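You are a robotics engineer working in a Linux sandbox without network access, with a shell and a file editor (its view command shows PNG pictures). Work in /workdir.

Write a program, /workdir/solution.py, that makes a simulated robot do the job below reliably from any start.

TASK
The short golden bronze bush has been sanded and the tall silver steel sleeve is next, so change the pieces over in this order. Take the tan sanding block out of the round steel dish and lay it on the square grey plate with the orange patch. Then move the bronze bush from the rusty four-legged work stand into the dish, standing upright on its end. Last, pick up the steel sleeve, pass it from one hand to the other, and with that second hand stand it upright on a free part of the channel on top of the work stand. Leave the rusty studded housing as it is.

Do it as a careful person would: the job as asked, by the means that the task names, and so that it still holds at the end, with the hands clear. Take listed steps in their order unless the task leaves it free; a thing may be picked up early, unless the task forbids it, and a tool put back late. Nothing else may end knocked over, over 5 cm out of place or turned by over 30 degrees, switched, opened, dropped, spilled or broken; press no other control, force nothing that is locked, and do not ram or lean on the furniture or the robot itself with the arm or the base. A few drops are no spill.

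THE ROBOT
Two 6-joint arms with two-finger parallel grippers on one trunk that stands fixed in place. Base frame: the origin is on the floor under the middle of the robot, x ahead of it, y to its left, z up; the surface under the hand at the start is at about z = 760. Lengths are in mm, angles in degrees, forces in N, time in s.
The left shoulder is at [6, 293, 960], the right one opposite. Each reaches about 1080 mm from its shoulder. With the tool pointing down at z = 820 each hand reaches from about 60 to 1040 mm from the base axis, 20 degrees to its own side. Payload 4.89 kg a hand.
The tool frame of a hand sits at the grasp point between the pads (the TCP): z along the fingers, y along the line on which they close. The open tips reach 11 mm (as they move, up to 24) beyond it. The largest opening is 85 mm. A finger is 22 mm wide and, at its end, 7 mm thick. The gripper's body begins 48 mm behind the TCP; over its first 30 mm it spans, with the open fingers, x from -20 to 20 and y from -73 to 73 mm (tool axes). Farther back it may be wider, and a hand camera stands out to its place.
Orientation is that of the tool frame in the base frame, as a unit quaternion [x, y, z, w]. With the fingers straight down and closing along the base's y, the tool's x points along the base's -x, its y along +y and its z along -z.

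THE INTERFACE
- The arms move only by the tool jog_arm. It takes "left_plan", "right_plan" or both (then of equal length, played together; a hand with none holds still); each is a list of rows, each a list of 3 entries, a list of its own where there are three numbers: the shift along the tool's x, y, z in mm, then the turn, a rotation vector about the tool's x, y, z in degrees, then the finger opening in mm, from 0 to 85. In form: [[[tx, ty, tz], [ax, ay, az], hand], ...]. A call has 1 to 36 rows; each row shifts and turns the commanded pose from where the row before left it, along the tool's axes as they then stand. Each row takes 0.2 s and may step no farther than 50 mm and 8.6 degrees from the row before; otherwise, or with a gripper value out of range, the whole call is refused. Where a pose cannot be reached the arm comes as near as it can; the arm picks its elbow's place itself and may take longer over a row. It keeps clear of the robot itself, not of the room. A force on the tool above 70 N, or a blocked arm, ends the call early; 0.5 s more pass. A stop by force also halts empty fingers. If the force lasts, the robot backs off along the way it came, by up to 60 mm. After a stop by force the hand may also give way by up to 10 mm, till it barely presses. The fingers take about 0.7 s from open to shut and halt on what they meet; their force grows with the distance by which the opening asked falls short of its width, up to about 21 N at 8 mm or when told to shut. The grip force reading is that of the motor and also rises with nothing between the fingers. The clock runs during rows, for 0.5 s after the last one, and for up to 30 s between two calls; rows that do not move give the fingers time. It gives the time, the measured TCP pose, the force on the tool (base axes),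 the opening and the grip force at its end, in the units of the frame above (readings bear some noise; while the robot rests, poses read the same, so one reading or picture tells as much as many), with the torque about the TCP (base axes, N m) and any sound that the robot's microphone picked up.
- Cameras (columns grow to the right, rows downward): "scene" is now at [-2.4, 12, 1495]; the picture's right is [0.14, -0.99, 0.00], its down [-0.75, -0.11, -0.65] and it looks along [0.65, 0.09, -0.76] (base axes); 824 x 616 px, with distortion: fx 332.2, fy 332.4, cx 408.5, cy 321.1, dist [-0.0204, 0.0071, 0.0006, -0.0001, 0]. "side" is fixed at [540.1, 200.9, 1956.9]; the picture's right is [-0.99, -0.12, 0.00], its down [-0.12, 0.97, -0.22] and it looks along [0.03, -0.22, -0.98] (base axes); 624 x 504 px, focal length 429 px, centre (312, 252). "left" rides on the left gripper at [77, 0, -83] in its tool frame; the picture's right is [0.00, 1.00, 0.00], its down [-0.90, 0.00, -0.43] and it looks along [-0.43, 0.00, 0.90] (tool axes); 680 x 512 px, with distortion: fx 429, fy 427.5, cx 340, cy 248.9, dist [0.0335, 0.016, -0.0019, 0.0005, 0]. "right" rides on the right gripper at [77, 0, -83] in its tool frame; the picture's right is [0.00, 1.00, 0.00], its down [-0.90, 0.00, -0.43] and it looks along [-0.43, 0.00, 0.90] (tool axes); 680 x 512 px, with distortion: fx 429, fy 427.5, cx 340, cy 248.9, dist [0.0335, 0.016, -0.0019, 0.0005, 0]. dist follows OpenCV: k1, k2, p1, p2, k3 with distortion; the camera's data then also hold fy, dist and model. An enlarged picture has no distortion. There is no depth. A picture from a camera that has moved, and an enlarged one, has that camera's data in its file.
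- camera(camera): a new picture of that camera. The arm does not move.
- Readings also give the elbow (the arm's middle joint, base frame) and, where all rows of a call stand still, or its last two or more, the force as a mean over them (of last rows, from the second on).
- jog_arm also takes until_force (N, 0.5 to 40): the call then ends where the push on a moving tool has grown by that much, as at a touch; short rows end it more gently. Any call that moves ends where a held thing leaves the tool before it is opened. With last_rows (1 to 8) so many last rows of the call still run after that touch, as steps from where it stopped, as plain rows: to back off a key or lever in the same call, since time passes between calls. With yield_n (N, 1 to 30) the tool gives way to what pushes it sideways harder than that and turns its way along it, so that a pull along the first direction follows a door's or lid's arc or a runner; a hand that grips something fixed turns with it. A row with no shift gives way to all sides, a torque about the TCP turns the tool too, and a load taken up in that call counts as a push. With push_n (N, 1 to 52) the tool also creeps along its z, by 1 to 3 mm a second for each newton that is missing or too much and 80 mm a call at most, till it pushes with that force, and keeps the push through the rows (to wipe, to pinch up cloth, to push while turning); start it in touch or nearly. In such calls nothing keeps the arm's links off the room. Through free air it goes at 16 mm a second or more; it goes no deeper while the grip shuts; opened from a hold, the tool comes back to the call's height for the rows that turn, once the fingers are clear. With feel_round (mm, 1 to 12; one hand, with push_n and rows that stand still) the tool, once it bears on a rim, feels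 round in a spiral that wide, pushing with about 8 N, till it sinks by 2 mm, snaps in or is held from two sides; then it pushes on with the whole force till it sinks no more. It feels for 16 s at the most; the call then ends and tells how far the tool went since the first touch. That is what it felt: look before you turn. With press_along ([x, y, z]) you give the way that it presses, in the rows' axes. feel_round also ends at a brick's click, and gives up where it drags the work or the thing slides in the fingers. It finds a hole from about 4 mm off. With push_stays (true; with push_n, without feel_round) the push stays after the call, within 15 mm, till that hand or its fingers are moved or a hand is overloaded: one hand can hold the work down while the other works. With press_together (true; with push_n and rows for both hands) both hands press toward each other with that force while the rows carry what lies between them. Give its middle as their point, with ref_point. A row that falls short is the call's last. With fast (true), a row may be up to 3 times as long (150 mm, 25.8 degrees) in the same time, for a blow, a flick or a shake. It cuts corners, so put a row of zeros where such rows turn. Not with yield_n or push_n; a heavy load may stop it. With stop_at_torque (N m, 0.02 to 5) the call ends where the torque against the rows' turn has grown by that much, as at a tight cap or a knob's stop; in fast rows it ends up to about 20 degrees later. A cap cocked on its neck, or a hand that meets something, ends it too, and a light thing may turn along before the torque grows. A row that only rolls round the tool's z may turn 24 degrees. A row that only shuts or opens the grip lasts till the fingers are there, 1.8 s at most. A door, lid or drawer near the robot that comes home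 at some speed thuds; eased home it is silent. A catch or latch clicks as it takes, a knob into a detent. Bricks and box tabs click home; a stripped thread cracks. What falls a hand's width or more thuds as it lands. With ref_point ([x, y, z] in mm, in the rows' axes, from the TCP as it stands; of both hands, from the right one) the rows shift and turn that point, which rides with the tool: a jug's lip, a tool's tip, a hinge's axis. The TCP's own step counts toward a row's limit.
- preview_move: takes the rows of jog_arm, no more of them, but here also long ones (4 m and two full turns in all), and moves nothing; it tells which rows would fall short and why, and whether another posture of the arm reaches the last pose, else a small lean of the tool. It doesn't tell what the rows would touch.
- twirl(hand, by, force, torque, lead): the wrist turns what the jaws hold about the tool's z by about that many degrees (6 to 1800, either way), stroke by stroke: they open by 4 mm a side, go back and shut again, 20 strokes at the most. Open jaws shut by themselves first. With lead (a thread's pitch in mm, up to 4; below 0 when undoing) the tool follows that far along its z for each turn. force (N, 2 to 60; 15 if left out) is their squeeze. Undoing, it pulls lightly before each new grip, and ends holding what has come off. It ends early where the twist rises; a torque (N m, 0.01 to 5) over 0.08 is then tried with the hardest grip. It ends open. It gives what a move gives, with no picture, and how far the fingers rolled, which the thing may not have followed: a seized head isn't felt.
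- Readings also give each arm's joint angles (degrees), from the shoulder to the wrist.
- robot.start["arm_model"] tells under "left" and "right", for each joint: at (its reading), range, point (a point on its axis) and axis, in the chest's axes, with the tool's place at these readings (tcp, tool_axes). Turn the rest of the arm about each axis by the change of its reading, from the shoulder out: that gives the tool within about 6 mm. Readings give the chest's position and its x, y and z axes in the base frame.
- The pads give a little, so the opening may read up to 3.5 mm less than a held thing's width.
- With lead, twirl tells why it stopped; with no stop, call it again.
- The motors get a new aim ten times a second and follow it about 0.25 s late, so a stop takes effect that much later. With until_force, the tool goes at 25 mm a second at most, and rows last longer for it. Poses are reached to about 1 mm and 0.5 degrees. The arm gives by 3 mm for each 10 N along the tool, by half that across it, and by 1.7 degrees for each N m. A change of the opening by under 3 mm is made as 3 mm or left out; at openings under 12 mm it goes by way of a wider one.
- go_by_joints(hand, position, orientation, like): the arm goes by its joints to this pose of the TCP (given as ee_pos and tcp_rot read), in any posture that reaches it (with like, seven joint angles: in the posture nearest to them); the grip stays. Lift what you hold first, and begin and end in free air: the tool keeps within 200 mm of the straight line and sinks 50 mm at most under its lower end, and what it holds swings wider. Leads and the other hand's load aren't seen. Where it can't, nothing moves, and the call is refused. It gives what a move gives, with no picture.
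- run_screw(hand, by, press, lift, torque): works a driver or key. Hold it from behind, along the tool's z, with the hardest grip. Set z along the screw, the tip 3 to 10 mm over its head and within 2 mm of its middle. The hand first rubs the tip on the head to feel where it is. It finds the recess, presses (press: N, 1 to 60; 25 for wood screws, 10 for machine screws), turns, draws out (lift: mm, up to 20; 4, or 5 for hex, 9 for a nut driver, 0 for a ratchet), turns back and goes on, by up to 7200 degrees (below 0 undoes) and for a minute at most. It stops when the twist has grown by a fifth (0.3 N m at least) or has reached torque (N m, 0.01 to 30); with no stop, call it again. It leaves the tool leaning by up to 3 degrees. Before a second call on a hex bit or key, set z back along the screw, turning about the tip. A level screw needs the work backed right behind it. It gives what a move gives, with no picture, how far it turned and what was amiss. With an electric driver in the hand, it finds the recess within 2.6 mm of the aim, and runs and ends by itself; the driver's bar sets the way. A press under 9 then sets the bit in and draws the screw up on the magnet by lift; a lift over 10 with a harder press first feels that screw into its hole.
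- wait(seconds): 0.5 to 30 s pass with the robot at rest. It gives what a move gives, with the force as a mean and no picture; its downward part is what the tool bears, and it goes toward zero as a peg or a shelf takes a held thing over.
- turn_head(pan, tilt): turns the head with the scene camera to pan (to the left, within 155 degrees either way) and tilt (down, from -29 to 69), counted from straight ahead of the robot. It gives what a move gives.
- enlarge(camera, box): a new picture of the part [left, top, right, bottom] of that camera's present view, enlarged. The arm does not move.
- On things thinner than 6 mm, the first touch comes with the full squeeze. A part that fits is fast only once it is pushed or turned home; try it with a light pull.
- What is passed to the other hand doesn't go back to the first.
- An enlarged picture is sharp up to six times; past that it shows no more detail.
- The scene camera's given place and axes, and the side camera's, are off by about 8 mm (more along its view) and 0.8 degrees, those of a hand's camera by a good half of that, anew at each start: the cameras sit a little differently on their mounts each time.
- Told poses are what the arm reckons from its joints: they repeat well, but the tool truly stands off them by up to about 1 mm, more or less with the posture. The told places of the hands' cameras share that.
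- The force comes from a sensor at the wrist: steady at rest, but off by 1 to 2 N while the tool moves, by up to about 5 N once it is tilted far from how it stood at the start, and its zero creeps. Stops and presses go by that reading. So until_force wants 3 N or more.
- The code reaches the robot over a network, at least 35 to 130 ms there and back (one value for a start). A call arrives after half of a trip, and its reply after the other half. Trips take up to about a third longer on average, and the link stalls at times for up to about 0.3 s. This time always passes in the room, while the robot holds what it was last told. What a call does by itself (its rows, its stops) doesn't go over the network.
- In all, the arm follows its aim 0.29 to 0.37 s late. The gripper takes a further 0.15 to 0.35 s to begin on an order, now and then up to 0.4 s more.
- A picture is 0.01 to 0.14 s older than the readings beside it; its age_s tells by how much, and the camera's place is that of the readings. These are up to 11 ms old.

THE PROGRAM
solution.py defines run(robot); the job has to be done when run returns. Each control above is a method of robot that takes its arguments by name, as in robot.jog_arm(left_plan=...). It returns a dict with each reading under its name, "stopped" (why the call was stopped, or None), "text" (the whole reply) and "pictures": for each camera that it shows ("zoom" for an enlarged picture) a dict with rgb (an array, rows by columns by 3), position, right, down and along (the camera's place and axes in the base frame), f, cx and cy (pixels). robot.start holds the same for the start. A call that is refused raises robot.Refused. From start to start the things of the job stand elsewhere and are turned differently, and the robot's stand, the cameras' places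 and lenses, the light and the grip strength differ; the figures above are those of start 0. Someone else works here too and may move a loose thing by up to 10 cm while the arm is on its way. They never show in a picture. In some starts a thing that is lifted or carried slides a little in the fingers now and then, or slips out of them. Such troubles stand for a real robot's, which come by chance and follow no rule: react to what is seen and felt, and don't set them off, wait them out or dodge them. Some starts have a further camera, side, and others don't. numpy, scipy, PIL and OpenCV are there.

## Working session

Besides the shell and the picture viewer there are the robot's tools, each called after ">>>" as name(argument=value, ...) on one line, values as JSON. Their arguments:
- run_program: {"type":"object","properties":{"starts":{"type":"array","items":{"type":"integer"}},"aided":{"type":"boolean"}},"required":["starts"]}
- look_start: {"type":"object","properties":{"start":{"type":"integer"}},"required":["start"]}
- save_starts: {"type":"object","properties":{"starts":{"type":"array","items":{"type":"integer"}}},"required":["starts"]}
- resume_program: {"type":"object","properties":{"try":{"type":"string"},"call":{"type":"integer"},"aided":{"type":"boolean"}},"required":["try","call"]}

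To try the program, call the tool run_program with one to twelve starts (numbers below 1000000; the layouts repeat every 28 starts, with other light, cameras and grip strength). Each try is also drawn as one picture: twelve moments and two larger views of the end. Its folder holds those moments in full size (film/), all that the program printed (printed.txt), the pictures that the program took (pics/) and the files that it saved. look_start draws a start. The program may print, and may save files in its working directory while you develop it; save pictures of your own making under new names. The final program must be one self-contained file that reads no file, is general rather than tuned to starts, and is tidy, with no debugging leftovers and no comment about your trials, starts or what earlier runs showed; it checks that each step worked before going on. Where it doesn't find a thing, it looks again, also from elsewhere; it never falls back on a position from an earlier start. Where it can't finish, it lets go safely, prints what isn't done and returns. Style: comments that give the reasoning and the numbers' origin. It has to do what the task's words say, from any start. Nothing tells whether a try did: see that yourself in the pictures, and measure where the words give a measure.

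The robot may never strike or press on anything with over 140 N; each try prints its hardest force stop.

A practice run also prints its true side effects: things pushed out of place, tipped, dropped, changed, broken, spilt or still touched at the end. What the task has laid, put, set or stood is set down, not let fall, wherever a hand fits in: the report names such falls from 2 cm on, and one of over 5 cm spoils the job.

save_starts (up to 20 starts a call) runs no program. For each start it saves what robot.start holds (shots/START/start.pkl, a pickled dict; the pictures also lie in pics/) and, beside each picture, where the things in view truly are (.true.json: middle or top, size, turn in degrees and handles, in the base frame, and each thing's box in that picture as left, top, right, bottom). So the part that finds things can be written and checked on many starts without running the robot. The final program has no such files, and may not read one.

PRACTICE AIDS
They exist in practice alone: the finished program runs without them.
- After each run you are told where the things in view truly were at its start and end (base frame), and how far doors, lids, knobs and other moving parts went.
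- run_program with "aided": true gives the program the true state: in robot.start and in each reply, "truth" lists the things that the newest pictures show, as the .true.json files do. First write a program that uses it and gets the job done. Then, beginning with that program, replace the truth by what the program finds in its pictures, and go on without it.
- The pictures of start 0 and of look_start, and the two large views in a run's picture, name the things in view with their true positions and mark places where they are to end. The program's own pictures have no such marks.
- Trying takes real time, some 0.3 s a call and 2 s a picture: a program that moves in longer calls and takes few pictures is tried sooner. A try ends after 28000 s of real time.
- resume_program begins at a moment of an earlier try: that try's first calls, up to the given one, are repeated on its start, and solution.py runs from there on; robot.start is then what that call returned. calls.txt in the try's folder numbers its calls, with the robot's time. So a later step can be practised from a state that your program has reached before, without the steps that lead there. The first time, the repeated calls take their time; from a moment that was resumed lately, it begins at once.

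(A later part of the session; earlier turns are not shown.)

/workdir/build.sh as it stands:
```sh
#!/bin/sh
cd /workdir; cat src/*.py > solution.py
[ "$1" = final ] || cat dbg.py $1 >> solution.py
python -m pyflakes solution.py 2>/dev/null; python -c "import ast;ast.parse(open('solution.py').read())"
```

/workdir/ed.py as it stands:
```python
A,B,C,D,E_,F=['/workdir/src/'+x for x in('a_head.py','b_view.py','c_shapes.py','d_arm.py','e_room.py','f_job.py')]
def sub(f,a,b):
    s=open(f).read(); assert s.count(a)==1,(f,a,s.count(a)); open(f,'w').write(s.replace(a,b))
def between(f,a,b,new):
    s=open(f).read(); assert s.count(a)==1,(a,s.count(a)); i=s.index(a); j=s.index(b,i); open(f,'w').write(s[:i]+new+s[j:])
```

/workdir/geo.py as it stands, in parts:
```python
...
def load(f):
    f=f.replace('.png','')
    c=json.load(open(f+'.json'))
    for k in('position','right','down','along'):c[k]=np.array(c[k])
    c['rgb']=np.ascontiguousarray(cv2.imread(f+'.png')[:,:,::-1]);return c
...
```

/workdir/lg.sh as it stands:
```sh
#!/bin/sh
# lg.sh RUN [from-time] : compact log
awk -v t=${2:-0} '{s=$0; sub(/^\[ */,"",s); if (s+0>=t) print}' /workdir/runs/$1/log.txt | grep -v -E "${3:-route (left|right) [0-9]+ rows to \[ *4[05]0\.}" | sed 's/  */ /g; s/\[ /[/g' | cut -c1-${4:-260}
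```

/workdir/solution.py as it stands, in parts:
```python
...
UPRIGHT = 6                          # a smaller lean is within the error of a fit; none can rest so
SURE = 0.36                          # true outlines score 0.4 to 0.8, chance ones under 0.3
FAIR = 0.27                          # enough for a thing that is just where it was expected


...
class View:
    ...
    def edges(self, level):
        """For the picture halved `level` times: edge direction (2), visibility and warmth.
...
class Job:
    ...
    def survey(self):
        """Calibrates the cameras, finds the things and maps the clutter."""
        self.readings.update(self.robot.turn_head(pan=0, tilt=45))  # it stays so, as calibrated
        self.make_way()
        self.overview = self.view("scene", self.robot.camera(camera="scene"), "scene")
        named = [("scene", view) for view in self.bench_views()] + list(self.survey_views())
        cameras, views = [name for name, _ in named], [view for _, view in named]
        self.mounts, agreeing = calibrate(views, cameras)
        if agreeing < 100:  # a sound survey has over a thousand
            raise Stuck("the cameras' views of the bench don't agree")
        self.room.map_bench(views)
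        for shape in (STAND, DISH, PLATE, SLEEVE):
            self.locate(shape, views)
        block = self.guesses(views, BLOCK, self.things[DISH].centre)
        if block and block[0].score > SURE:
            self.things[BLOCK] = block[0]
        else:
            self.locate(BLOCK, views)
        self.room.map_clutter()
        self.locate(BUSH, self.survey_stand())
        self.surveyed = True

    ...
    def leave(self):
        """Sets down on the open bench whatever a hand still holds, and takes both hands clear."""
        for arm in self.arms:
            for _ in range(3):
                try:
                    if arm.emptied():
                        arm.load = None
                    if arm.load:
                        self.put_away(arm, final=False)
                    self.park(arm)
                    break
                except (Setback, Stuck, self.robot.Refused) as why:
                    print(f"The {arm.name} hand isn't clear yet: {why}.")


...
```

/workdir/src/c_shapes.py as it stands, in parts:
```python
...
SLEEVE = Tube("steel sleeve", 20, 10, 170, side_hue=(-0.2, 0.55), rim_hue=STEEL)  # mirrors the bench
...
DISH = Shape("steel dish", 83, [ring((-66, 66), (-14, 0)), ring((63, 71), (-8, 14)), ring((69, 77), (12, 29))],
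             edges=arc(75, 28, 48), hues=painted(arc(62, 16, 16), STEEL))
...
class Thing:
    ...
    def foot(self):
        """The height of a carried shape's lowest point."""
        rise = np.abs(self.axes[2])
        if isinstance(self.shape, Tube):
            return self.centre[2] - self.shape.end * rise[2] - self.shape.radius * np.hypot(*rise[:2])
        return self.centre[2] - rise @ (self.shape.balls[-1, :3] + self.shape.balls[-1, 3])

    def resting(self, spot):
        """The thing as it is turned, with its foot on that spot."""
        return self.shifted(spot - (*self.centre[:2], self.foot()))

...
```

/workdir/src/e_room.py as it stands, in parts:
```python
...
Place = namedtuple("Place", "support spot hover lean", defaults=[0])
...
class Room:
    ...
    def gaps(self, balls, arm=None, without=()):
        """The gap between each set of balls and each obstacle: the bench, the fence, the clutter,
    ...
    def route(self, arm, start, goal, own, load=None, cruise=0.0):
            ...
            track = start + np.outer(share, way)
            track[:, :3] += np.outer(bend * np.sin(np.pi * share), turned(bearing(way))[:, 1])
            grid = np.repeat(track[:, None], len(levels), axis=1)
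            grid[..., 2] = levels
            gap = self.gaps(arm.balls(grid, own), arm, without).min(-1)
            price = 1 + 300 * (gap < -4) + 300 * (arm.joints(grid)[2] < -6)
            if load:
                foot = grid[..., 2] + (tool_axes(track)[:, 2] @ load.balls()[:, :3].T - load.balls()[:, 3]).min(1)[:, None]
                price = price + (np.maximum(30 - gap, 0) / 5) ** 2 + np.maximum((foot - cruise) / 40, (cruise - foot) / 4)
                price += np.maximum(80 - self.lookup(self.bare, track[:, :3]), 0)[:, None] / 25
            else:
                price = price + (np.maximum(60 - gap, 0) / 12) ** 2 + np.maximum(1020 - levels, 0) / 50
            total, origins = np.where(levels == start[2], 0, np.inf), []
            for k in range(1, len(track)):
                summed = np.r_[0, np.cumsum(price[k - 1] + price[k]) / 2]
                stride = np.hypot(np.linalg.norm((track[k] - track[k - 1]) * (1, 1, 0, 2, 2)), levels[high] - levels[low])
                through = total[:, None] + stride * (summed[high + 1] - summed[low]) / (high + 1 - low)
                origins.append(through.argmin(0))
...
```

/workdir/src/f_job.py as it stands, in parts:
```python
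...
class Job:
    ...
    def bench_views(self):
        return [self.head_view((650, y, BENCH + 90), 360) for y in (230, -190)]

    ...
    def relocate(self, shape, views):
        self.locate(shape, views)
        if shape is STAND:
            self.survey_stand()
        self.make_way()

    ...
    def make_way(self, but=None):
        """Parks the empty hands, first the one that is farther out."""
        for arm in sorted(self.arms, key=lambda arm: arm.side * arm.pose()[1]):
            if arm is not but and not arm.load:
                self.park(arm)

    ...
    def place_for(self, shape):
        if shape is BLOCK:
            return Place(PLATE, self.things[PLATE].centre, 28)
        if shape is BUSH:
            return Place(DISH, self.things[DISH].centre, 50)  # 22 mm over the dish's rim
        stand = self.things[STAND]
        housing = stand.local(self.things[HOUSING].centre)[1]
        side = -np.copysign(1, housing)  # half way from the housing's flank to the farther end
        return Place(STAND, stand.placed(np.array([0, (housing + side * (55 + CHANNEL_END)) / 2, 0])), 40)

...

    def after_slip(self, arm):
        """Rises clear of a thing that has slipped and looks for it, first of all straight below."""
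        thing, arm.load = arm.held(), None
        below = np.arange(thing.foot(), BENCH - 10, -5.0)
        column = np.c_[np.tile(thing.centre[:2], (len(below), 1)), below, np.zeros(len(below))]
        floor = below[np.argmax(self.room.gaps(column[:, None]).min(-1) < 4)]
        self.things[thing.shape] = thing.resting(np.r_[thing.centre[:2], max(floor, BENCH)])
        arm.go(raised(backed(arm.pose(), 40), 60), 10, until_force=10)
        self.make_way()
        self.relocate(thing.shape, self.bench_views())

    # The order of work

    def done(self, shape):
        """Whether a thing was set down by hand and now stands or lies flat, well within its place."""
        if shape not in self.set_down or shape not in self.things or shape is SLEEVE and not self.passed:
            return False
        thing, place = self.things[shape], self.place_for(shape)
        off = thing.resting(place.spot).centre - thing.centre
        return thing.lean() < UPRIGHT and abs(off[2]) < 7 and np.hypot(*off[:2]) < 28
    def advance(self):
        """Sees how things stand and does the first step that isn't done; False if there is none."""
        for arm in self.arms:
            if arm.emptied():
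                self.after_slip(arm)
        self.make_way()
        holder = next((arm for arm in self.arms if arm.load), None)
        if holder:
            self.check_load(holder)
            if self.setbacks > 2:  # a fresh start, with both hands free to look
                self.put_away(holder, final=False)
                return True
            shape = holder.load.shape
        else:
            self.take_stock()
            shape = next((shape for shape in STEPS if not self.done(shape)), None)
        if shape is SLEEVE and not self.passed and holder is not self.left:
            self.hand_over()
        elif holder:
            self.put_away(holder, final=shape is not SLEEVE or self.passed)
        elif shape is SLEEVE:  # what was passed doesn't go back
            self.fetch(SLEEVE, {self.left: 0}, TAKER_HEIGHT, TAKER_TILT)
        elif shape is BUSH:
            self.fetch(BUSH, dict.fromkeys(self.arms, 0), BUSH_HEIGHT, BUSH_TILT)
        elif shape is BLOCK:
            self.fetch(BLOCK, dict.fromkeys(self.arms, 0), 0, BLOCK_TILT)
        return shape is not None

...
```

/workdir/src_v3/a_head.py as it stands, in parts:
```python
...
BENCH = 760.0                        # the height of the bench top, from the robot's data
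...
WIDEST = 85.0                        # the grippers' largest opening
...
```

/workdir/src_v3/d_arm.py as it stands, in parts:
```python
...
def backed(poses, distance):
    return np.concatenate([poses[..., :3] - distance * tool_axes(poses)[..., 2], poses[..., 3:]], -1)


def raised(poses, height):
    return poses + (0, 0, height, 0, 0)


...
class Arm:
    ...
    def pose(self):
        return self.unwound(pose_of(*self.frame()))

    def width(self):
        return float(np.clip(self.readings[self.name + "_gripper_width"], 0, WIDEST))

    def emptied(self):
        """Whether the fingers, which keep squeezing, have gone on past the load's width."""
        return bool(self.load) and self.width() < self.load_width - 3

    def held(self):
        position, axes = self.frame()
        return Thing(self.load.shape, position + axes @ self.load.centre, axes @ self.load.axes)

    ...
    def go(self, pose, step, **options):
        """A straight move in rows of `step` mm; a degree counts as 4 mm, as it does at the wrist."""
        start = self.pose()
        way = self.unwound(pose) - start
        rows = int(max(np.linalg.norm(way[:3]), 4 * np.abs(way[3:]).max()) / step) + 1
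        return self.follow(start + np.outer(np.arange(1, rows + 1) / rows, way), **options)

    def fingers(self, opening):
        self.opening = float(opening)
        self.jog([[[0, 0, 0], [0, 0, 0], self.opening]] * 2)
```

```bash
cd /workdir && for f in runs/01[2-9]*/log.txt runs/02*/log.txt; do grep -A3 "SETBACK what was held" $f | grep " jog [lr]" | head -3 | sed "s|^|$(dirname $f | cut -c6-) |; s/  */ /g" | cut -c1-110; done; s=20; t=$(grep "INJECT ('bush" runs/023_start$s/log.txt | head -1| sed 's/^\[ *//; s/\].*//'); ./lg.sh 023_start$s $t "route|2v OK (stand|plate|block|sleeve)" 230 | head -52
```

```text
015_start11 [ 366.7] jog left 8 [ 834.4 217. 1171.5 -10.3 78. ] w0.0 F[ 0. -0.9 -1.6] 
015_start3 [ 335.3] jog left 9 [ 953.3 132.8 1181. -40.2 60.1] w0.0 F[-0.7 -0.3 -2.6] 
016_start12 [ 184.8] jog right 10 [ 537.6 221.2 1038.6 92.9 45. ] w0.0 F[-0.4 -1. 0.2] 
016_start12 [ 320.8] jog right 10 [ 622.3 251.6 1039. 80.3 44.8] w0.0 F[-0.3 -0.5 0.1] 
016_start12 [ 430.7] jog right 10 [ 604.7 265. 1038.7 76.2 44.8] w0.0 F[-0.3 -0.4 0.2] 
016_start3 [ 143.3] jog left 10 [665.3 3.3 970.6 33. 35.2] w0.0 F[-0.1 0.2 -1.5] 
018_start14 [ 106.8] jog right 10 [530.7 58.6 949.3 90. -10. ] w0.0 F[-0.1 -0.8 -0.7] 
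019_start0 [ 117.5] jog right 10 [ 539.8 -149.3 955.2 89.9 -4.5] w0.0 F[-0.1 -0.5 -0.1] 
022_start20 [ 229.2] jog left 10 [ 804.6 137.3 1178.2 -16.4 19.9] w0.0 F[ 1.1 -1. -0.9] 
023_start21 [ 228.6] jog right 10 [ 524.9 -164. 934.9 98.9 -0.2] w0.0 F[ 0.4 0.1 -1.2] 
023_start21 [ 598.9] jog right 20 [ 400.5 -299.4 1228.6 -0.1 -0. ] w0.0 F[ 0.3 -0.5 -1.4] 
[284.9] jog left 18 [576.1 64.1 876.2 -36. 19.9] w48.3 F[1.5 -0.4 -2.7] 
[284.9] INJECT ('bush', None, 0.867601916943049) bush[578.3 62.5 857.7] lean0 yaw-36 s0.00
[289.0] SETBACK let go for practice
[297.2] jog left 10 [564.5 72.4 974.1 -36. 20. ] w0.0 F[1.9 -0.9 -0.5] 
[300.3] jog left 12 [449.3 420. 1229.6 -0. 0.2] w0.0 F[0.5 -0.9 -0.6] 
[302.2] jog left 2 [449.4 419.8 1229.7 -0. 0.1] w84.8 F[0.9 -0.6 -0.2] 
[302.2] guesses 2v None bush[951.4 209.1 989.5] lean90 yaw105 s0.56 | bush[545. 69.3 798.5] lean90 yaw22 s0.55 | bush[555.6 70.8 784.5] lean90 yaw23 s0.51 (13.9s)
[320.2] jog left 11 [577.6 70.1 990.6 0.1 -25.1] w84.8 F[-1.3 0.6 0.2] 
[324.6] jog left 13 [495.9 153.9 964.4 -59.7 15.2] w84.8 F[0.6 0. 0.4] 
[329.1] jog left 17 [518.3 -26.1 965.2 74.8 15.3] w84.8 F[0.2 -1. 0.4] 
[329.1] guesses 3v [545. 69.3 798.5] bush[545.1 69.2 799.1] lean90 yaw23 s0.72 | bush[545.2 69. 798.5] lean90 yaw23 s0.70 | bush[545.1 69. 798.5] lean90 yaw23 s0.70 (3.5s)
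[336.5] jog left 15 [450.8 420.7 1229.7 -0.2 -0.1] w84.8 F[0.6 -0.4 0. ] 
[336.5] tracked 2v OK dish[530.9 48.6 774. ] lean0 yaw0 s0.60 d[1. -0.3 0. ] vis2.0 far0.60@1 
[336.5] tracked 2v OK bush[544.7 69.3 799.1] lean90 yaw-158 s0.55 d[-0.4 0.1 0. ] vis2.0 far0.55@0 
[336.5] grips left 150 88 [203.1 -15. ] o63 | 88 [203.1 -20. ] o63 | 88 [203.1 -10. ] o63 
[336.5] grips right 93 100 [23.1 30. ] o63 | 101 [23.1 25. ] o63 | 106 [23.1 25. ] o63 
[336.5] plan 106 steel dish [529.9 48.9 774. ] lean0 (9.8s)
[336.5] GRASP right bronze bush 106 [529. 62.3 810.8 23.1 25. ] 63.0 49.0 0
[351.5] jog right 13 [485.3 44.5 910.8 23.1 24.9] w85.0 F[1.6 -1.1 -0.2] 
[353.0] jog right 2 [485.4 44.3 910.8 23.1 24.9] w63.4 F[1.8 -1.3 -0.1] 
[353.0] tracked 1v OK bush[545. 68.7 799.1] lean90 yaw-157 s0.52 d[-0.1 -0.5 0. ] vis1.0 far0.52@0 
[355.4] jog right 7 [497.9 48.7 882.6 23. 25.2] w63.4 F[1. 0.2 0.2] 
[355.4] tracked 1v OK bush[544.6 68.6 799.1] lean90 yaw-157 s0.56 d[-0.3 -0.2 0. ] vis1.0 far0.56@0 
[357.6] jog right 6 [508.3 53.1 858.2 22.5 25.2] w63.4 F[1.6 0.1 0.2] 
[357.6] tracked 1v OK bush[544.9 68.7 799.1] lean90 yaw-157 s0.52 d[0.2 0.1 0. ] vis1.0 far0.52@0 
[359.7] jog right 6 [518.1 58. 834.1 22.6 24.7] w63.4 F[0.5 -0.2 0.5] 
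[359.7] tracked 1v OK bush[544.7 68.7 799.1] lean90 yaw-157 s0.45 d[-0.2 0. 0. ] vis1.0 far0.45@0 
[361.8] jog right 6 [528.6 61.4 810.8 22.6 24.7] w63.4 F[1.3 0. 0. ] 
[361.8] tracked 1v OK bush[544.8 68.6 799.1] lean90 yaw-157 s0.31 d[-0.1 -0.1 0. ] vis1.0 far0.31@2 
[364.2] jog right 2 [528.5 61.3 810.8 22.5 24.8] w48.3 F[1.5 -0.2 0.5] 
[364.2] plan 106 steel dish [529.9 48.9 774. ] lean0 
[365.8] jog right 4 [529.2 61.2 828.8 22.6 25.1] w48.3 F[1. 0.5 -2.7] 
[372.4] jog right 23 [538.6 42.2 866.4 -40.1 -65.3] w48.3 F[0.2 0.3 -0.3] 
[372.4] check_load bush[529.6 49.8 849. ] lean0 yaw-40 s0.00 in tool [-10.9 0. 18. ] s0.54 
[372.4] tracked 2v OK dish[531.4 48.3 774. ] lean0 yaw0 s0.62 d[1.5 -0.6 0. ] vis1.7 far0.55@2 
[374.7] jog right 1 [540.8 40.2 867. -40.1 -65.3] w48.3 F[-0.1 0.5 0.5] 
[377.2] jog right 9 [540.2 40.8 826. -40.1 -65.3] w48.3 F[-0.1 1.2 1.1] 
[377.2] check_load bush[531.2 48.4 808.6] lean0 yaw-40 s0.00 in tool [-10.9 0. 18. ] s0.47 
[377.2] tracked 2v OK dish[530.7 47.5 774. ] lean0 yaw0 s0.64 d[0.9 -1.4 0. ] vis2.0 far0.65@2 
[379.8] jog right 11 [540.1 40.2 816.9 -40.1 -65.2] w48.3 F[-0.6 0.9 3.4] stopped in row 7 (right hand): the force on the tool changed 
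[381.3] jog right 2 [540.2 40.3 816.9 -39.5 -65.2] w62.7 F[0.2 0.6 3.5] 
[383.2] jog right 6 [557.1 25.1 827.8 -39.7 -65.2] w62.7 F[0.2 1.4 2.5] 
[385.1] jog right 6 [616.9 -24.3 862.7 -39.5 -65.2] w62.7 F[-0.4 0.8 2.8] 
[388.9] jog right 15 [399.7 -299.7 1230.2 -0.1 -0.2] w62.7 F[-0.5 1.1 0.4] 
[390.6] jog right 2 [399.6 -299.4 1230.3 -0.1 -0.2] w84.8 F[0.7 0.7 0.4] 
[390.6] tracked 2v OK dish[530.9 48.6 774. ] lean0 yaw0 s0.66 d[1.1 -0.3 0. ] vis2.0 far0.66@1 
[390.6] tracked 2v OK bush[531. 47.2 799. ] lean0 yaw-40 s0.69 d[-0.1 -0.6 0. ] vis2.0 far0.69@1 
[390.6] grips right 837 6 [30. 45.] o85 | 6 [40. 45.] o85 | 6 [20. 45.] o85 (1.2s)
[390.6] meeting [663.5 142.5 939.7 105. 45. ] 
[390.6] GRASP right steel sleeve 7 [514. 348.1 904.7 70. 45. ] 85 40 0
[397.7] jog right 18 [488.6 274.8 982.3 69.6 44.8] w84.8 F[2.1 -2. 2.2] 
[397.7] tracked 1v OK sleeve[516.2 355.5 845. ] lean0 yaw0 s0.78 d[0.2 2.1 0. ] vis1.0 far0.78@2 
```

```bash
cd /workdir && ./lg.sh 023_start21 100 "route|2v OK|1v OK|jog (left|right) [0-9]+ .*\] *$" 200 | head -90
```

```text
[101.3] INJECT ('block', None, 0.6853539062049171) block[535.8 -140.8 817.5] lean0 yaw90 s0.00
[105.4] SETBACK let go for practice
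[119.4] guesses 2v None block[530.5 -133.8 775. ] lean0 yaw104 s0.41 | block[750.4 -136.9 775. ] lean0 yaw65 s0.32 | block[486.1 86.8 775. ] lean0 yaw89 s0.27 (13.8s)
[141.3] guesses 3v [535.9 -140.7 775.3] block[524.5 -139.7 781.8] lean8 yaw99 s0.72 | block[524.5 -139.8 781.8] lean8 yaw99 s0.72 | block[543.9 -111.1 775. ] lean0 yaw8 s0.17 (1.4s)
[146.1] grips left 550 30 [279.5 -5. ] o85 | 31 [279.5 -10. ] o85 | 31 [279.5 0. ] o85 
[146.1] grips right 818 31 [279.5 -5. ] o85 | 32 [279.5 -10. ] o85 | 33 [279.5 0. ] o85 
[146.1] plan 51 grey plate [516.4 -247.5 774. ] lean0 (5.2s)
[146.1] GRASP right sanding block 51 [523.3 -132.7 797.2 99.5 -25. ] 85.0 62 0
[160.2] tracked 1v NO block[534.2 -127.2 781.8] lean8 yaw100 s0.25 d[9.3 11.9 0. ] vis1.0 far0.52@37 
[160.2] SETBACK the sanding block isn't where it was
[170.8] tracked 2v NO block[514.8 -136. 781.8] lean8 yaw99 s0.02 d[-10.1 3.1 0. ] vis2.0 far0.56@84 
[170.8] tracked 1v NO block[522.5 -125.5 781.8] lean8 yaw100 s0.04 d[-2.4 13.6 0. ] vis1.0 far0.60@83 
[170.8] guesses 2v None block[537.8 -55.8 775. ] lean0 yaw97 s0.66 | block[1026.5 29.7 775. ] lean0 yaw-0 s0.32 | block[749.9 -137.1 775. ] lean0 yaw67 s0.30 (10.6s)
[190.4] guesses 3v [537.8 -55.8 775. ] block[537.5 -57.3 775. ] lean0 yaw97 s0.75 | block[537.5 -57.3 775. ] lean0 yaw97 s0.75 | block[558.4 -30.8 775. ] lean0 yaw7 s0.26 (1.2s)
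[194.5] grips left 660 37 [277.1 0. ] o85 | 37 [277.1 -5. ] o85 | 38 [277.1 -10. ] o85 
[194.5] grips right 752 38 [97.1 0. ] o85 | 38 [97.1 -5. ] o85 | 38 [97.1 -10. ] o85 
[194.5] plan 52 grey plate [516.4 -247.5 774. ] lean0 (5.3s)
[194.5] GRASP right sanding block 52 [537.5 -57.3 792. 97.1 0. ] 85.0 62 0
[216.7] plan 52 grey plate [516.4 -247.5 774. ] lean0 
[220.2] SETBACK what was held has slipped out of the fingers
[220.2] jog RAISED Setback('what was held has slipped out of the fingers')
[234.4] guesses 2v None block[524.6 -112.6 775. ] lean0 yaw92 s0.66 | block[1025.8 29.8 775. ] lean0 yaw-1 s0.32 | block[750. -136.6 775. ] lean0 yaw67 s0.32 (11.2s)
[253.7] guesses 3v [524.6 -112.6 775. ] block[523.7 -113.8 775. ] lean0 yaw91 s0.70 | block[523.7 -113.8 775. ] lean0 yaw91 s0.70 | block[548.4 -136.3 775. ] lean0 yaw2 s0.22 (1.3s)
[258.5] grips left 688 38 [271.3 0. ] o85 | 38 [271.3 -5. ] o85 | 38 [271.3 -10. ] o85 
[258.5] grips right 794 39 [271.3 0. ] o85 | 39 [271.3 -5. ] o85 | 40 [271.3 -10. ] o85 
[258.5] plan 52 grey plate [516.4 -247.5 774. ] lean0 (5.8s)
[258.5] GRASP left sanding block 52 [523.7 -113.8 792. 271.3 0. ] 85.0 62 0
[282.9] plan 52 grey plate [516.4 -247.5 774. ] lean0 
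[287.0] check_load block[515.6 -244.1 813.7] lean0 yaw-90 s0.00 in tool [3.4 0. 20.2] s0.62 
[290.3] check_load block[516.7 -248.6 799. ] lean0 yaw-90 s0.00 in tool [2.8 -0. 20.3] s0.66 
[293.5] jog left 12 [516.9 -250.9 806.5 -90.1 0.2] w62.0 F[0.3 0.6 0.8] stopped in row 10 (left hand): the force on the tool changed 
[304.0] grips left 206 51 [-10. 20.] o75 | 51 [-10. 25.] o75 | 55 [-20. 20.] o75 (1.1s)
[304.0] grips right 0 
[304.0] plan 51 steel dish [580. 99.9 774. ] lean0 (5.3s)
[304.0] GRASP left bronze bush 51 [930.9 207.1 1008.5 -10. 20. ] 75.0 49.0 0
[329.7] plan 51 steel dish [580. 99.9 774. ] lean0 
[335.4] INJECT ('bush', None, 0.5926966623955714) bush[737.5 147.1 911.6] lean0 yaw-10 s0.00
[339.3] SETBACK let go for practice
[352.9] guesses 2v None bush[683.8 246.1 785. ] lean0 yaw0 s0.44 | bush[1057.7 58.1 989.5] lean90 yaw91 s0.42 | bush[664.4 240.4 784.5] lean90 yaw108 s0.39 (13.8s)
[381.2] guesses 3v [737.6 147. 785.1] bush[679.1 226.9 784.5] lean90 yaw164 s0.13 | bush[672.7 219.2 789.2] lean78 yaw168 s0.12 | bush[672.3 203.8 794.8] lean50 yaw64 s0.10 (5.1s)
[415.7] guesses 10v None bush[1133.8 608.9 784.5] lean90 yaw116 s0.83 | bush[1021.4 623.9 784.5] lean90 yaw133 s0.64 | bush[683.5 245.8 785. ] lean0 yaw0 s0.43 (65.8s)
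[456.6] guesses 3v [1133.8 608.9 784.5] bush[1100.5 641.3 791.9] lean20 yaw39 s0.06 | bush[1192.9 623. 794.5] lean35 yaw-0 s0.05 | bush[1096.7 648.9 791.9] lean20 yaw32 s0.05 (4.9s)
[478.1] guesses 3v [1021.4 623.9 784.5] bush[1028.7 597.4 794.8] lean50 yaw35 s0.08 | bush[1019.2 595.3 792.8] lean65 yaw48 s0.07 | bush[1004.7 587.1 789.2] lean78 yaw33 s0.05 (4.9s)
[493.4] guesses 3v [683.5 245.8 785. ] bush[683.4 244.7 785. ] lean0 yaw0 s0.55 
[497.3] grips left 2374 15 [100. 35.] o85 | 16 [100. 30.] o85 | 16 [110. 35.] o85 (4.1s)
[497.3] grips right 1092 12 [10. 35.] o85 | 13 [0. 35.] o85 | 13 [10. 30.] o85 (2.0s)
[497.3] plan 13 steel dish [580. 99.9 774. ] lean0 (9.5s)
[497.3] GRASP right bronze bush 13 [679.5 244. 802.9 10. 30. ] 85.0 49.0 0
[529.7] plan 13 steel dish [580. 99.9 774. ] lean0 
[534.1] check_load bush[580.2 99.1 848.7] lean0 yaw20 s0.00 in tool [5.5 0. 17.5] s0.65 
[538.1] check_load bush[580.1 99.9 808.7] lean0 yaw20 s0.00 in tool [5.5 0. 17.5] s0.53 
[540.7] jog right 11 [577. 98.8 818.9 20.1 30. ] w49.2 F[-0.1 -0.5 -3.7] stopped in row 7 (right hand): the force on the tool changed 
[549.8] grips right 774 5 [50. 45.] o85 | 5 [60. 45.] o85 | 5 [40. 45.] o85 
[549.8] meeting [758. 54.3 939.7 90. 45. ] 
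[549.8] GRASP right steel sleeve 5 [502.2 380.9 904.7 70. 45. ] 85 40 0
[574.4] INJECT ('sleeve', 'right', 0.8506728101150238) sleeve[725.8 99.5 879.7] lean0 yaw87 s0.00
[578.8] SETBACK let go for practice
[582.4] check_load sleeve[724.7 99.8 881. ] lean0 yaw87 s0.00 in tool [38.2 0. 46.2] s0.25 
[582.4] meeting [758. 54.3 939.7 90. 45. ] 
[585.1] SETBACK what was held has slipped out of the fingers
[585.1] jog RAISED Setback('what was held has slipped out of the fingers')
[589.3] SETBACK what was held has slipped out of the fingers
[589.3] jog RAISED Setback('what was held has slipped out of the fingers')
[601.1] grips right 1530 5 [30. 45.] o85 | 5 [40. 45.] o85 | 5 [20. 45.] o85 (1.2s)
[601.1] meeting [757.9 54.4 939.7 90. 44.7] 
[601.1] GRASP right steel sleeve 7 [723. 93.6 904.8 70. 45. ] 85 40 0
[623.9] check_load sleeve[757.6 60. 879.1] lean0 yaw90 s0.00 in tool [38. -0.1 46.4] s0.39 
[623.9] grips left 47 61 [-70. 60.] o85 | 62 [-70. 65.] o85 | 63 [-70. 55.] o85 (1.8s)
[623.9] GRASP left steel sleeve 61 [755.3 66.5 891.8 -70. 60. ] 85 40 0
[651.0] check_load sleeve[759.3 56.3 874.7] lean2 yaw-70 s0.00 in tool [9.3 -0. 14.6] s0.43 
[651.0] plan 61 work stand [933. 208.2 965. ] lean0 
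[660.1] check_load sleeve[932.4 207.8 1084.4] lean18 yaw149 s0.00 in tool [15.2 0. 17.1] s0.49 
[665.3] check_load sleeve[933.3 209.3 1060.2] lean0 yaw-30 s0.00 in tool [15.2 0. 17.1] s0.40 
[668.4] jog left 12 [933.2 208. 1072.1 -30.1 40. ] w39.2 F[1.1 0.9 -8.3] stopped in row 9 (left hand): the force on the tool changed 
[678.2] guesses 2v None sleeve[450.2 -253.5 780. ] lean90 yaw82 s0.41 | sleeve[977.6 218.5 1050. ] lean0 yaw0 s0.40 | sleeve[1129. 426. 780.] lean90 yaw106 s0.40 (18.7s)
[706.4] guesses 3v [932.7 208.4 1050. ] sleeve[932.4 207.6 1050. ] lean0 yaw0 s0.53 | sleeve[876.3 204.6 845. ] lean0 yaw0 s0.04 
```

```bash
cd /workdir && ./lg.sh 022_start20 308 "route|2v OK (stand|plate|block|sleeve)" 200 | head -32; grep -h -o "left the tool.*" runs/02*/calls.txt | sort | uniq -c | head; grep -h "left the tool" -r runs/022_start20/*.txt | head -3 | cut -c1-300
```

```text
[308.3] jog left 2 [449.8 421.7 1227.4 -0.5 0.3] w85.0 F[0.4 -0.2 -0.2] 
[308.3] tracked 2v OK dish[530.1 49.3 774. ] lean0 yaw0 s0.67 d[-0. 0.3 0. ] vis2.0 far0.67@0 
[308.3] tracked 2v OK bush[903.5 162.4 990. ] lean0 yaw0 s0.55 d[1. 1.2 0. ] vis2.0 far0.55@2 
[308.3] grips left 118 99 [-30. 15.] o22 | 100 [-40. 15.] o22 | 101 [-30. 20.] o22 (1.1s)
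[308.3] grips right 9 124 [-180. -55.] o63 | 131 [-180. -55.] o75 | 131 [-180. -60.] o63 
[308.3] plan 99 steel dish [530.2 49. 774. ] lean0 (6.0s)
[308.3] GRASP left bronze bush 99 [887.9 143.9 1022.5 -30. 15. ] 21.5 4.5 0
[320.1] jog left 13 [864.8 160.5 1126.8 -29.7 14.9] w85.0 F[1.1 -0.9 -0.2] 
[322.2] jog left 2 [864.6 161. 1127. -29.7 14.9] w22.1 F[0.8 -0.8 -0.2] 
[322.2] tracked 1v OK bush[902.2 161.9 990. ] lean0 yaw0 s0.74 d[-0.4 0.8 0. ] vis1.0 far0.74@1 
[324.4] jog left 6 [869.9 154.7 1100.6 -29.7 14.9] w22.1 F[1. -0.4 0. ] 
[324.4] tracked 1v OK bush[902.2 161.8 990. ] lean0 yaw0 s0.74 d[-0. -0.1 0. ] vis1.0 far0.74@0 
[326.5] jog left 6 [875.7 151.5 1072. -30.2 14.8] w22.1 F[1.1 -0.7 0.5] 
[326.5] tracked 1v OK bush[901.9 161.8 990. ] lean0 yaw0 s0.74 d[-0.3 0. 0. ] vis1.0 far0.74@0 
[328.6] jog left 6 [880.8 148. 1048.2 -30.2 15.3] w22.1 F[1.1 -0.4 0.4] 
[328.6] tracked 1v OK bush[901.8 162.1 990. ] lean0 yaw0 s0.75 d[-0.1 0.3 0. ] vis1.0 far0.74@0 
[330.7] jog left 6 [886.9 144.8 1021.5 -30.2 15.1] w22.1 F[0.9 -0.5 0.1] 
[330.7] tracked 1v OK bush[902.1 161.8 990. ] lean0 yaw0 s0.71 d[0.2 0. 0. ] vis1.0 far0.71@0 
[332.6] jog left 2 [886.8 144.6 1021.6 -29.8 15.1] w9.0 F[0.8 -1. 0. ] 
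[332.6] plan 99 steel dish [530.2 49. 774. ] lean0 
[334.3] jog left 4 [888.1 144.4 1039.2 -29.8 15. ] w9.0 F[0.8 -0.7 -3.7] 
[339.9] jog left 22 [509.2 38.5 881.6 -50.3 15. ] w8.3 F[0.9 0.2 -2.8] 
[339.9] check_load bush[530.7 47.2 847.9] lean5 yaw-50 s0.00 in tool [1.9 22.3 34.3] s0.64 
[339.9] tracked 2v OK dish[529.9 49.2 774. ] lean0 yaw0 s0.73 d[-0.2 0.2 0. ] vis1.9 far0.73@0 
[341.9] jog left 3 [506.7 43.3 882.1 -49.8 20.4] w8.3 F[1.1 -0.6 -3. ] 
[344.4] jog left 9 [507. 42.2 841.7 -49.9 20.7] w8.3 F[1.4 -0.4 -2.2] 
[344.4] check_load bush[531.8 47.3 806.1] lean3 yaw-50 s0.00 in tool [1.3 22.3 37.6] s0.51 
[344.4] tracked 2v OK dish[529.9 49.2 774. ] lean0 yaw0 s0.70 d[-0.2 0.1 0. ] vis1.9 far0.70@0 
[347.2] jog left 10 [506.8 42.8 831.3 -50. 18.8] w8.3 F[0.8 -0.6 -2. ] stopped in row 9 (left hand): the force on the tool changed 
[348.9] jog left 2 [506.8 42.8 831.3 -49.9 18.4] w22.1 F[0.2 -0.7 -0.2] 
[350.7] jog left 5 [501.4 48.6 854.2 -50. 18.5] w22.1 F[1.6 -0.8 -0.7] 
[352.6] jog left 6 [484.2 69.1 936.3 -50.1 18.4] w22.1 F[1.7 -0.8 -0.4] 
```

```bash
cd /workdir && python - <<'E'
from ed import *
between(F,'    def after_slip(self, arm):','    # The order of work','''    def after_slip(self, arm):
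        """Rises clear of a thing that has slipped, and notes it as lying straight below."""
        thing, arm.load = arm.held(), None
        below = np.arange(thing.foot(), BENCH - 10, -5.0)
        column = np.c_[np.tile(thing.centre[:2], (len(below), 1)), below, np.zeros(len(below))]
        floor = max(below[np.argmax(self.room.gaps(column[:, None]).min(-1) < 4)], BENCH)
        self.things[thing.shape] = thing.resting(np.r_[thing.centre[:2], floor])
        if arm.width() > 2:  # the fingers have caught it again by a thinner part: down to a touch first
            arm.go(raised(arm.pose(), floor - thing.foot()), 5, until_force=4)
            arm.fingers(min(arm.width() + 25, WIDEST))
        arm.go(raised(backed(arm.pose(), 40), 60), 10, until_force=10)

''')
sub(F,'''            if arm.emptied():
                self.after_slip(arm)
        self.make_way()
''','''            if arm.emptied():
                shape = arm.load.shape
                self.after_slip(arm)
                self.make_way()
                self.relocate(shape, self.bench_views())
        self.make_way()
''')
sub(F,'''                    if arm.emptied():
                        arm.load = None
''','''                    if arm.emptied():
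                        self.after_slip(arm)
''')
sub(E_,'''                price = price + (np.maximum(30 - gap, 0) / 5) ** 2 + np.maximum((foot - cruise) / 40, (cruise - foot) / 4)
''','''                wanted = 30 if load.shape is SLEEVE else 18  # the sleeve's foot swings with any tilt
                price = price + (np.maximum(wanted - gap, 0) * 6 / wanted) ** 2
                price += np.maximum((foot - cruise) / 40, (cruise - foot) / 4)
''')
sub(F,"return Place(DISH, self.things[DISH].centre, 50)  # 22 mm over the dish's rim","return Place(DISH, self.things[DISH].centre, 45)  # 16 mm over the dish's rim")
E
sed -n '/def route/,/def paced/p' src/e_room.py | head -40
```

```text
    def route(self, arm, start, goal, own, load=None, cruise=0.0):
        """Poses, a row apart, from start to goal, slower where there is less room.

        An empty hand goes high, over anything that may have been moved. A load goes with its foot
        at `cruise` wherever it can, so that it has little way to fall, and round things rather
        than over them. Each of five bends in plan gets its best profile in height.
        """
        start, goal = arm.unwound(start), arm.unwound(goal)
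        without = [load.shape] if load else []
        levels = np.arange(BENCH + 10, 1320, 12.0)
        levels = np.unique(np.r_[levels[np.abs(levels[:, None] - (start[2], goal[2])).min(1) > 3], start[2], goal[2]])
        low, high = np.minimum(*np.indices((len(levels),) * 2)), np.maximum(*np.indices((len(levels),) * 2))
        way = goal - start
        share = np.r_[0, np.linspace(0, 1, int(max(np.linalg.norm(way[:2]), 3 * np.abs(way[3:]).max()) / 22) + 4), 1]
        best = np.inf, None
        for bend in (0, -70, 70, -150, 150):
            track = start + np.outer(share, way)
            track[:, :3] += np.outer(bend * np.sin(np.pi * share), turned(bearing(way))[:, 1])
            grid = np.repeat(track[:, None], len(levels), axis=1)
            grid[..., 2] = levels
            gap = self.gaps(arm.balls(grid, own), arm, without).min(-1)
            price = 1 + 300 * (gap < -4) + 300 * (arm.joints(grid)[2] < -6)
            if load:
                foot = grid[..., 2] + (tool_axes(track)[:, 2] @ load.balls()[:, :3].T - load.balls()[:, 3]).min(1)[:, None]
                wanted = 30 if load.shape is SLEEVE else 18  # the sleeve's foot swings with any tilt
                price = price + (np.maximum(wanted - gap, 0) * 6 / wanted) ** 2
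                price += np.maximum((foot - cruise) / 40, (cruise - foot) / 4)
                price += np.maximum(80 - self.lookup(self.bare, track[:, :3]), 0)[:, None] / 25
            else:
                price = price + (np.maximum(60 - gap, 0) / 12) ** 2 + np.maximum(1020 - levels, 0) / 50
            total, origins = np.where(levels == start[2], 0, np.inf), []
            for k in range(1, len(track)):
                summed = np.r_[0, np.cumsum(price[k - 1] + price[k]) / 2]
                stride = np.hypot(np.linalg.norm((track[k] - track[k - 1]) * (1, 1, 0, 2, 2)), levels[high] - levels[low])
                through = total[:, None] + stride * (summed[high + 1] - summed[low]) / (high + 1 - low)
                origins.append(through.argmin(0))
                total = through.min(0)
            chosen = [int(np.argmax(levels == goal[2]))]
            if total[chosen[0]] < best[0]:
                for origin in origins[::-1]:
```

```bash
cd /workdir && python - <<'E'
from ed import *
between(F,'    def after_slip(self, arm):','    # The order of work','''    def give_up_load(self, arm):
        """Rises clear of a load that has slipped or can't be carried on, and notes it as lying
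        straight below. Whatever is still between the fingers first goes down to a touch."""
        thing, arm.load = arm.held(), None
        below = np.arange(max(thing.foot(), BENCH), BENCH - 10, -5.0)
        column = np.c_[np.tile(thing.centre[:2], (len(below), 1)), below, np.zeros(len(below))]
        floor = max(below[np.argmax(self.room.gaps(column[:, None]).min(-1) < 4)], BENCH)
        self.things[thing.shape] = thing.resting(np.r_[thing.centre[:2], floor])
        if arm.width() > 2:
            arm.go(raised(arm.pose(), floor - thing.foot() - 5), 5, until_force=4)
            arm.fingers(min(arm.width() + 25, WIDEST))
        arm.go(raised(backed(arm.pose(), 40), 60), 10, until_force=10)

''')
sub(F,'''                shape = arm.load.shape
                self.after_slip(arm)
''','''                shape = arm.load.shape
                self.give_up_load(arm)
''')
sub(F,'''            for _ in range(3):
                try:
                    if arm.emptied():
                        self.after_slip(arm)
''','''            for last_try in (False, False, True):
                try:
                    if arm.emptied() or arm.load and last_try:
                        self.give_up_load(arm)
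''')
sub(A,'''SURE = 0.36                          # true outlines score 0.4 to 0.8, chance ones under 0.3
FAIR = 0.27                          # enough for a thing that is just where it was expected
''','''# A score is the share of an outline that lies on edges. Shade and weak contrast can hide half of a
# true outline, and one stray edge can cover a third of a false one.
SURE = 0.36
FAIR = 0.27                          # enough for a thing that is just where it was expected
''')
sub(F,"if agreeing < 100:  # a sound survey has over a thousand","if agreeing < 100:  # ample for 18 unknowns, and more than chance gives")
E
./build.sh final; awk 'length>110 {print FILENAME": "FNR": "length}' src/*.py | wc -l; awk 'length>118 {print FILENAME": "FNR": "$0}' src/*.py; python -m pyflakes solution.py; python -m pycodestyle --max-line-length=120 solution.py 2>&1 | head
```

```text
39
src/c_shapes.py: 111:               edges=np.vstack([line((-116, -140, -6), (-117, 137, -6), 16), line((-116, -100, -32), (-117, 100, -32), 12),
src/e_room.py: 43:         return [(thing.centre + off * along, (0, 0, depth), bearing(along) + BOTH_WAYS, 62, 0.6 * abs(off) + surcharge)
src/e_room.py: 202:             total = costs[k] + sum(self.cost(arm, poses, gripper_balls(WIDEST, grip.width), without=[SLEEVE], alone=True)
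src/e_room.py: 234:                 foot = grid[..., 2] + (tool_axes(track)[:, 2] @ load.balls()[:, :3].T - load.balls()[:, 3]).min(1)[:, None]
src/e_room.py: 244:                 stride = np.hypot(np.linalg.norm((track[k] - track[k - 1]) * (1, 1, 0, 2, 2)), levels[high] - levels[low])
src/f_job.py: 33:                 [turned(yaw, *lean) for yaw in range(0, 360, 9) for lean in ((12, 0), (24, 0), (0, 15), (0, 30))]][tier]
src/f_job.py: 122:             seeds = [Thing(shape, spot, axes) for axes in attitudes(shape, tier) for spot in self.footings(shape, around)]
src/f_job.py: 130:                 found = [hit for hit in found if self.room.gaps(np.r_[hit.centre, 0][None], without=[shape]).min() > 4]
src/f_job.py: 237:             views = self.close_views(stand.placed(np.array([0, 20, 40.0])), count) + [self.head_view(stand.centre, 200)]
src/f_job.py: 242:             housing = fit(views, search(views, seeds, np.outer(range(-CHANNEL_END, CHANNEL_END, 3), along), 3)[0], [along])
src/f_job.py: 345:         seeds = [Thing(held.shape, position + swing @ (held.centre - position), swing @ held.axes) for swing in swings]
src/f_job.py: 417:         self.things[thing.shape] = Thing(thing.shape, thing.centre, flat).resting(np.r_[thing.centre[:2], place.spot[2]])
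python3.13: No module named pycodestyle
python3.13: No module named pyflakes
```

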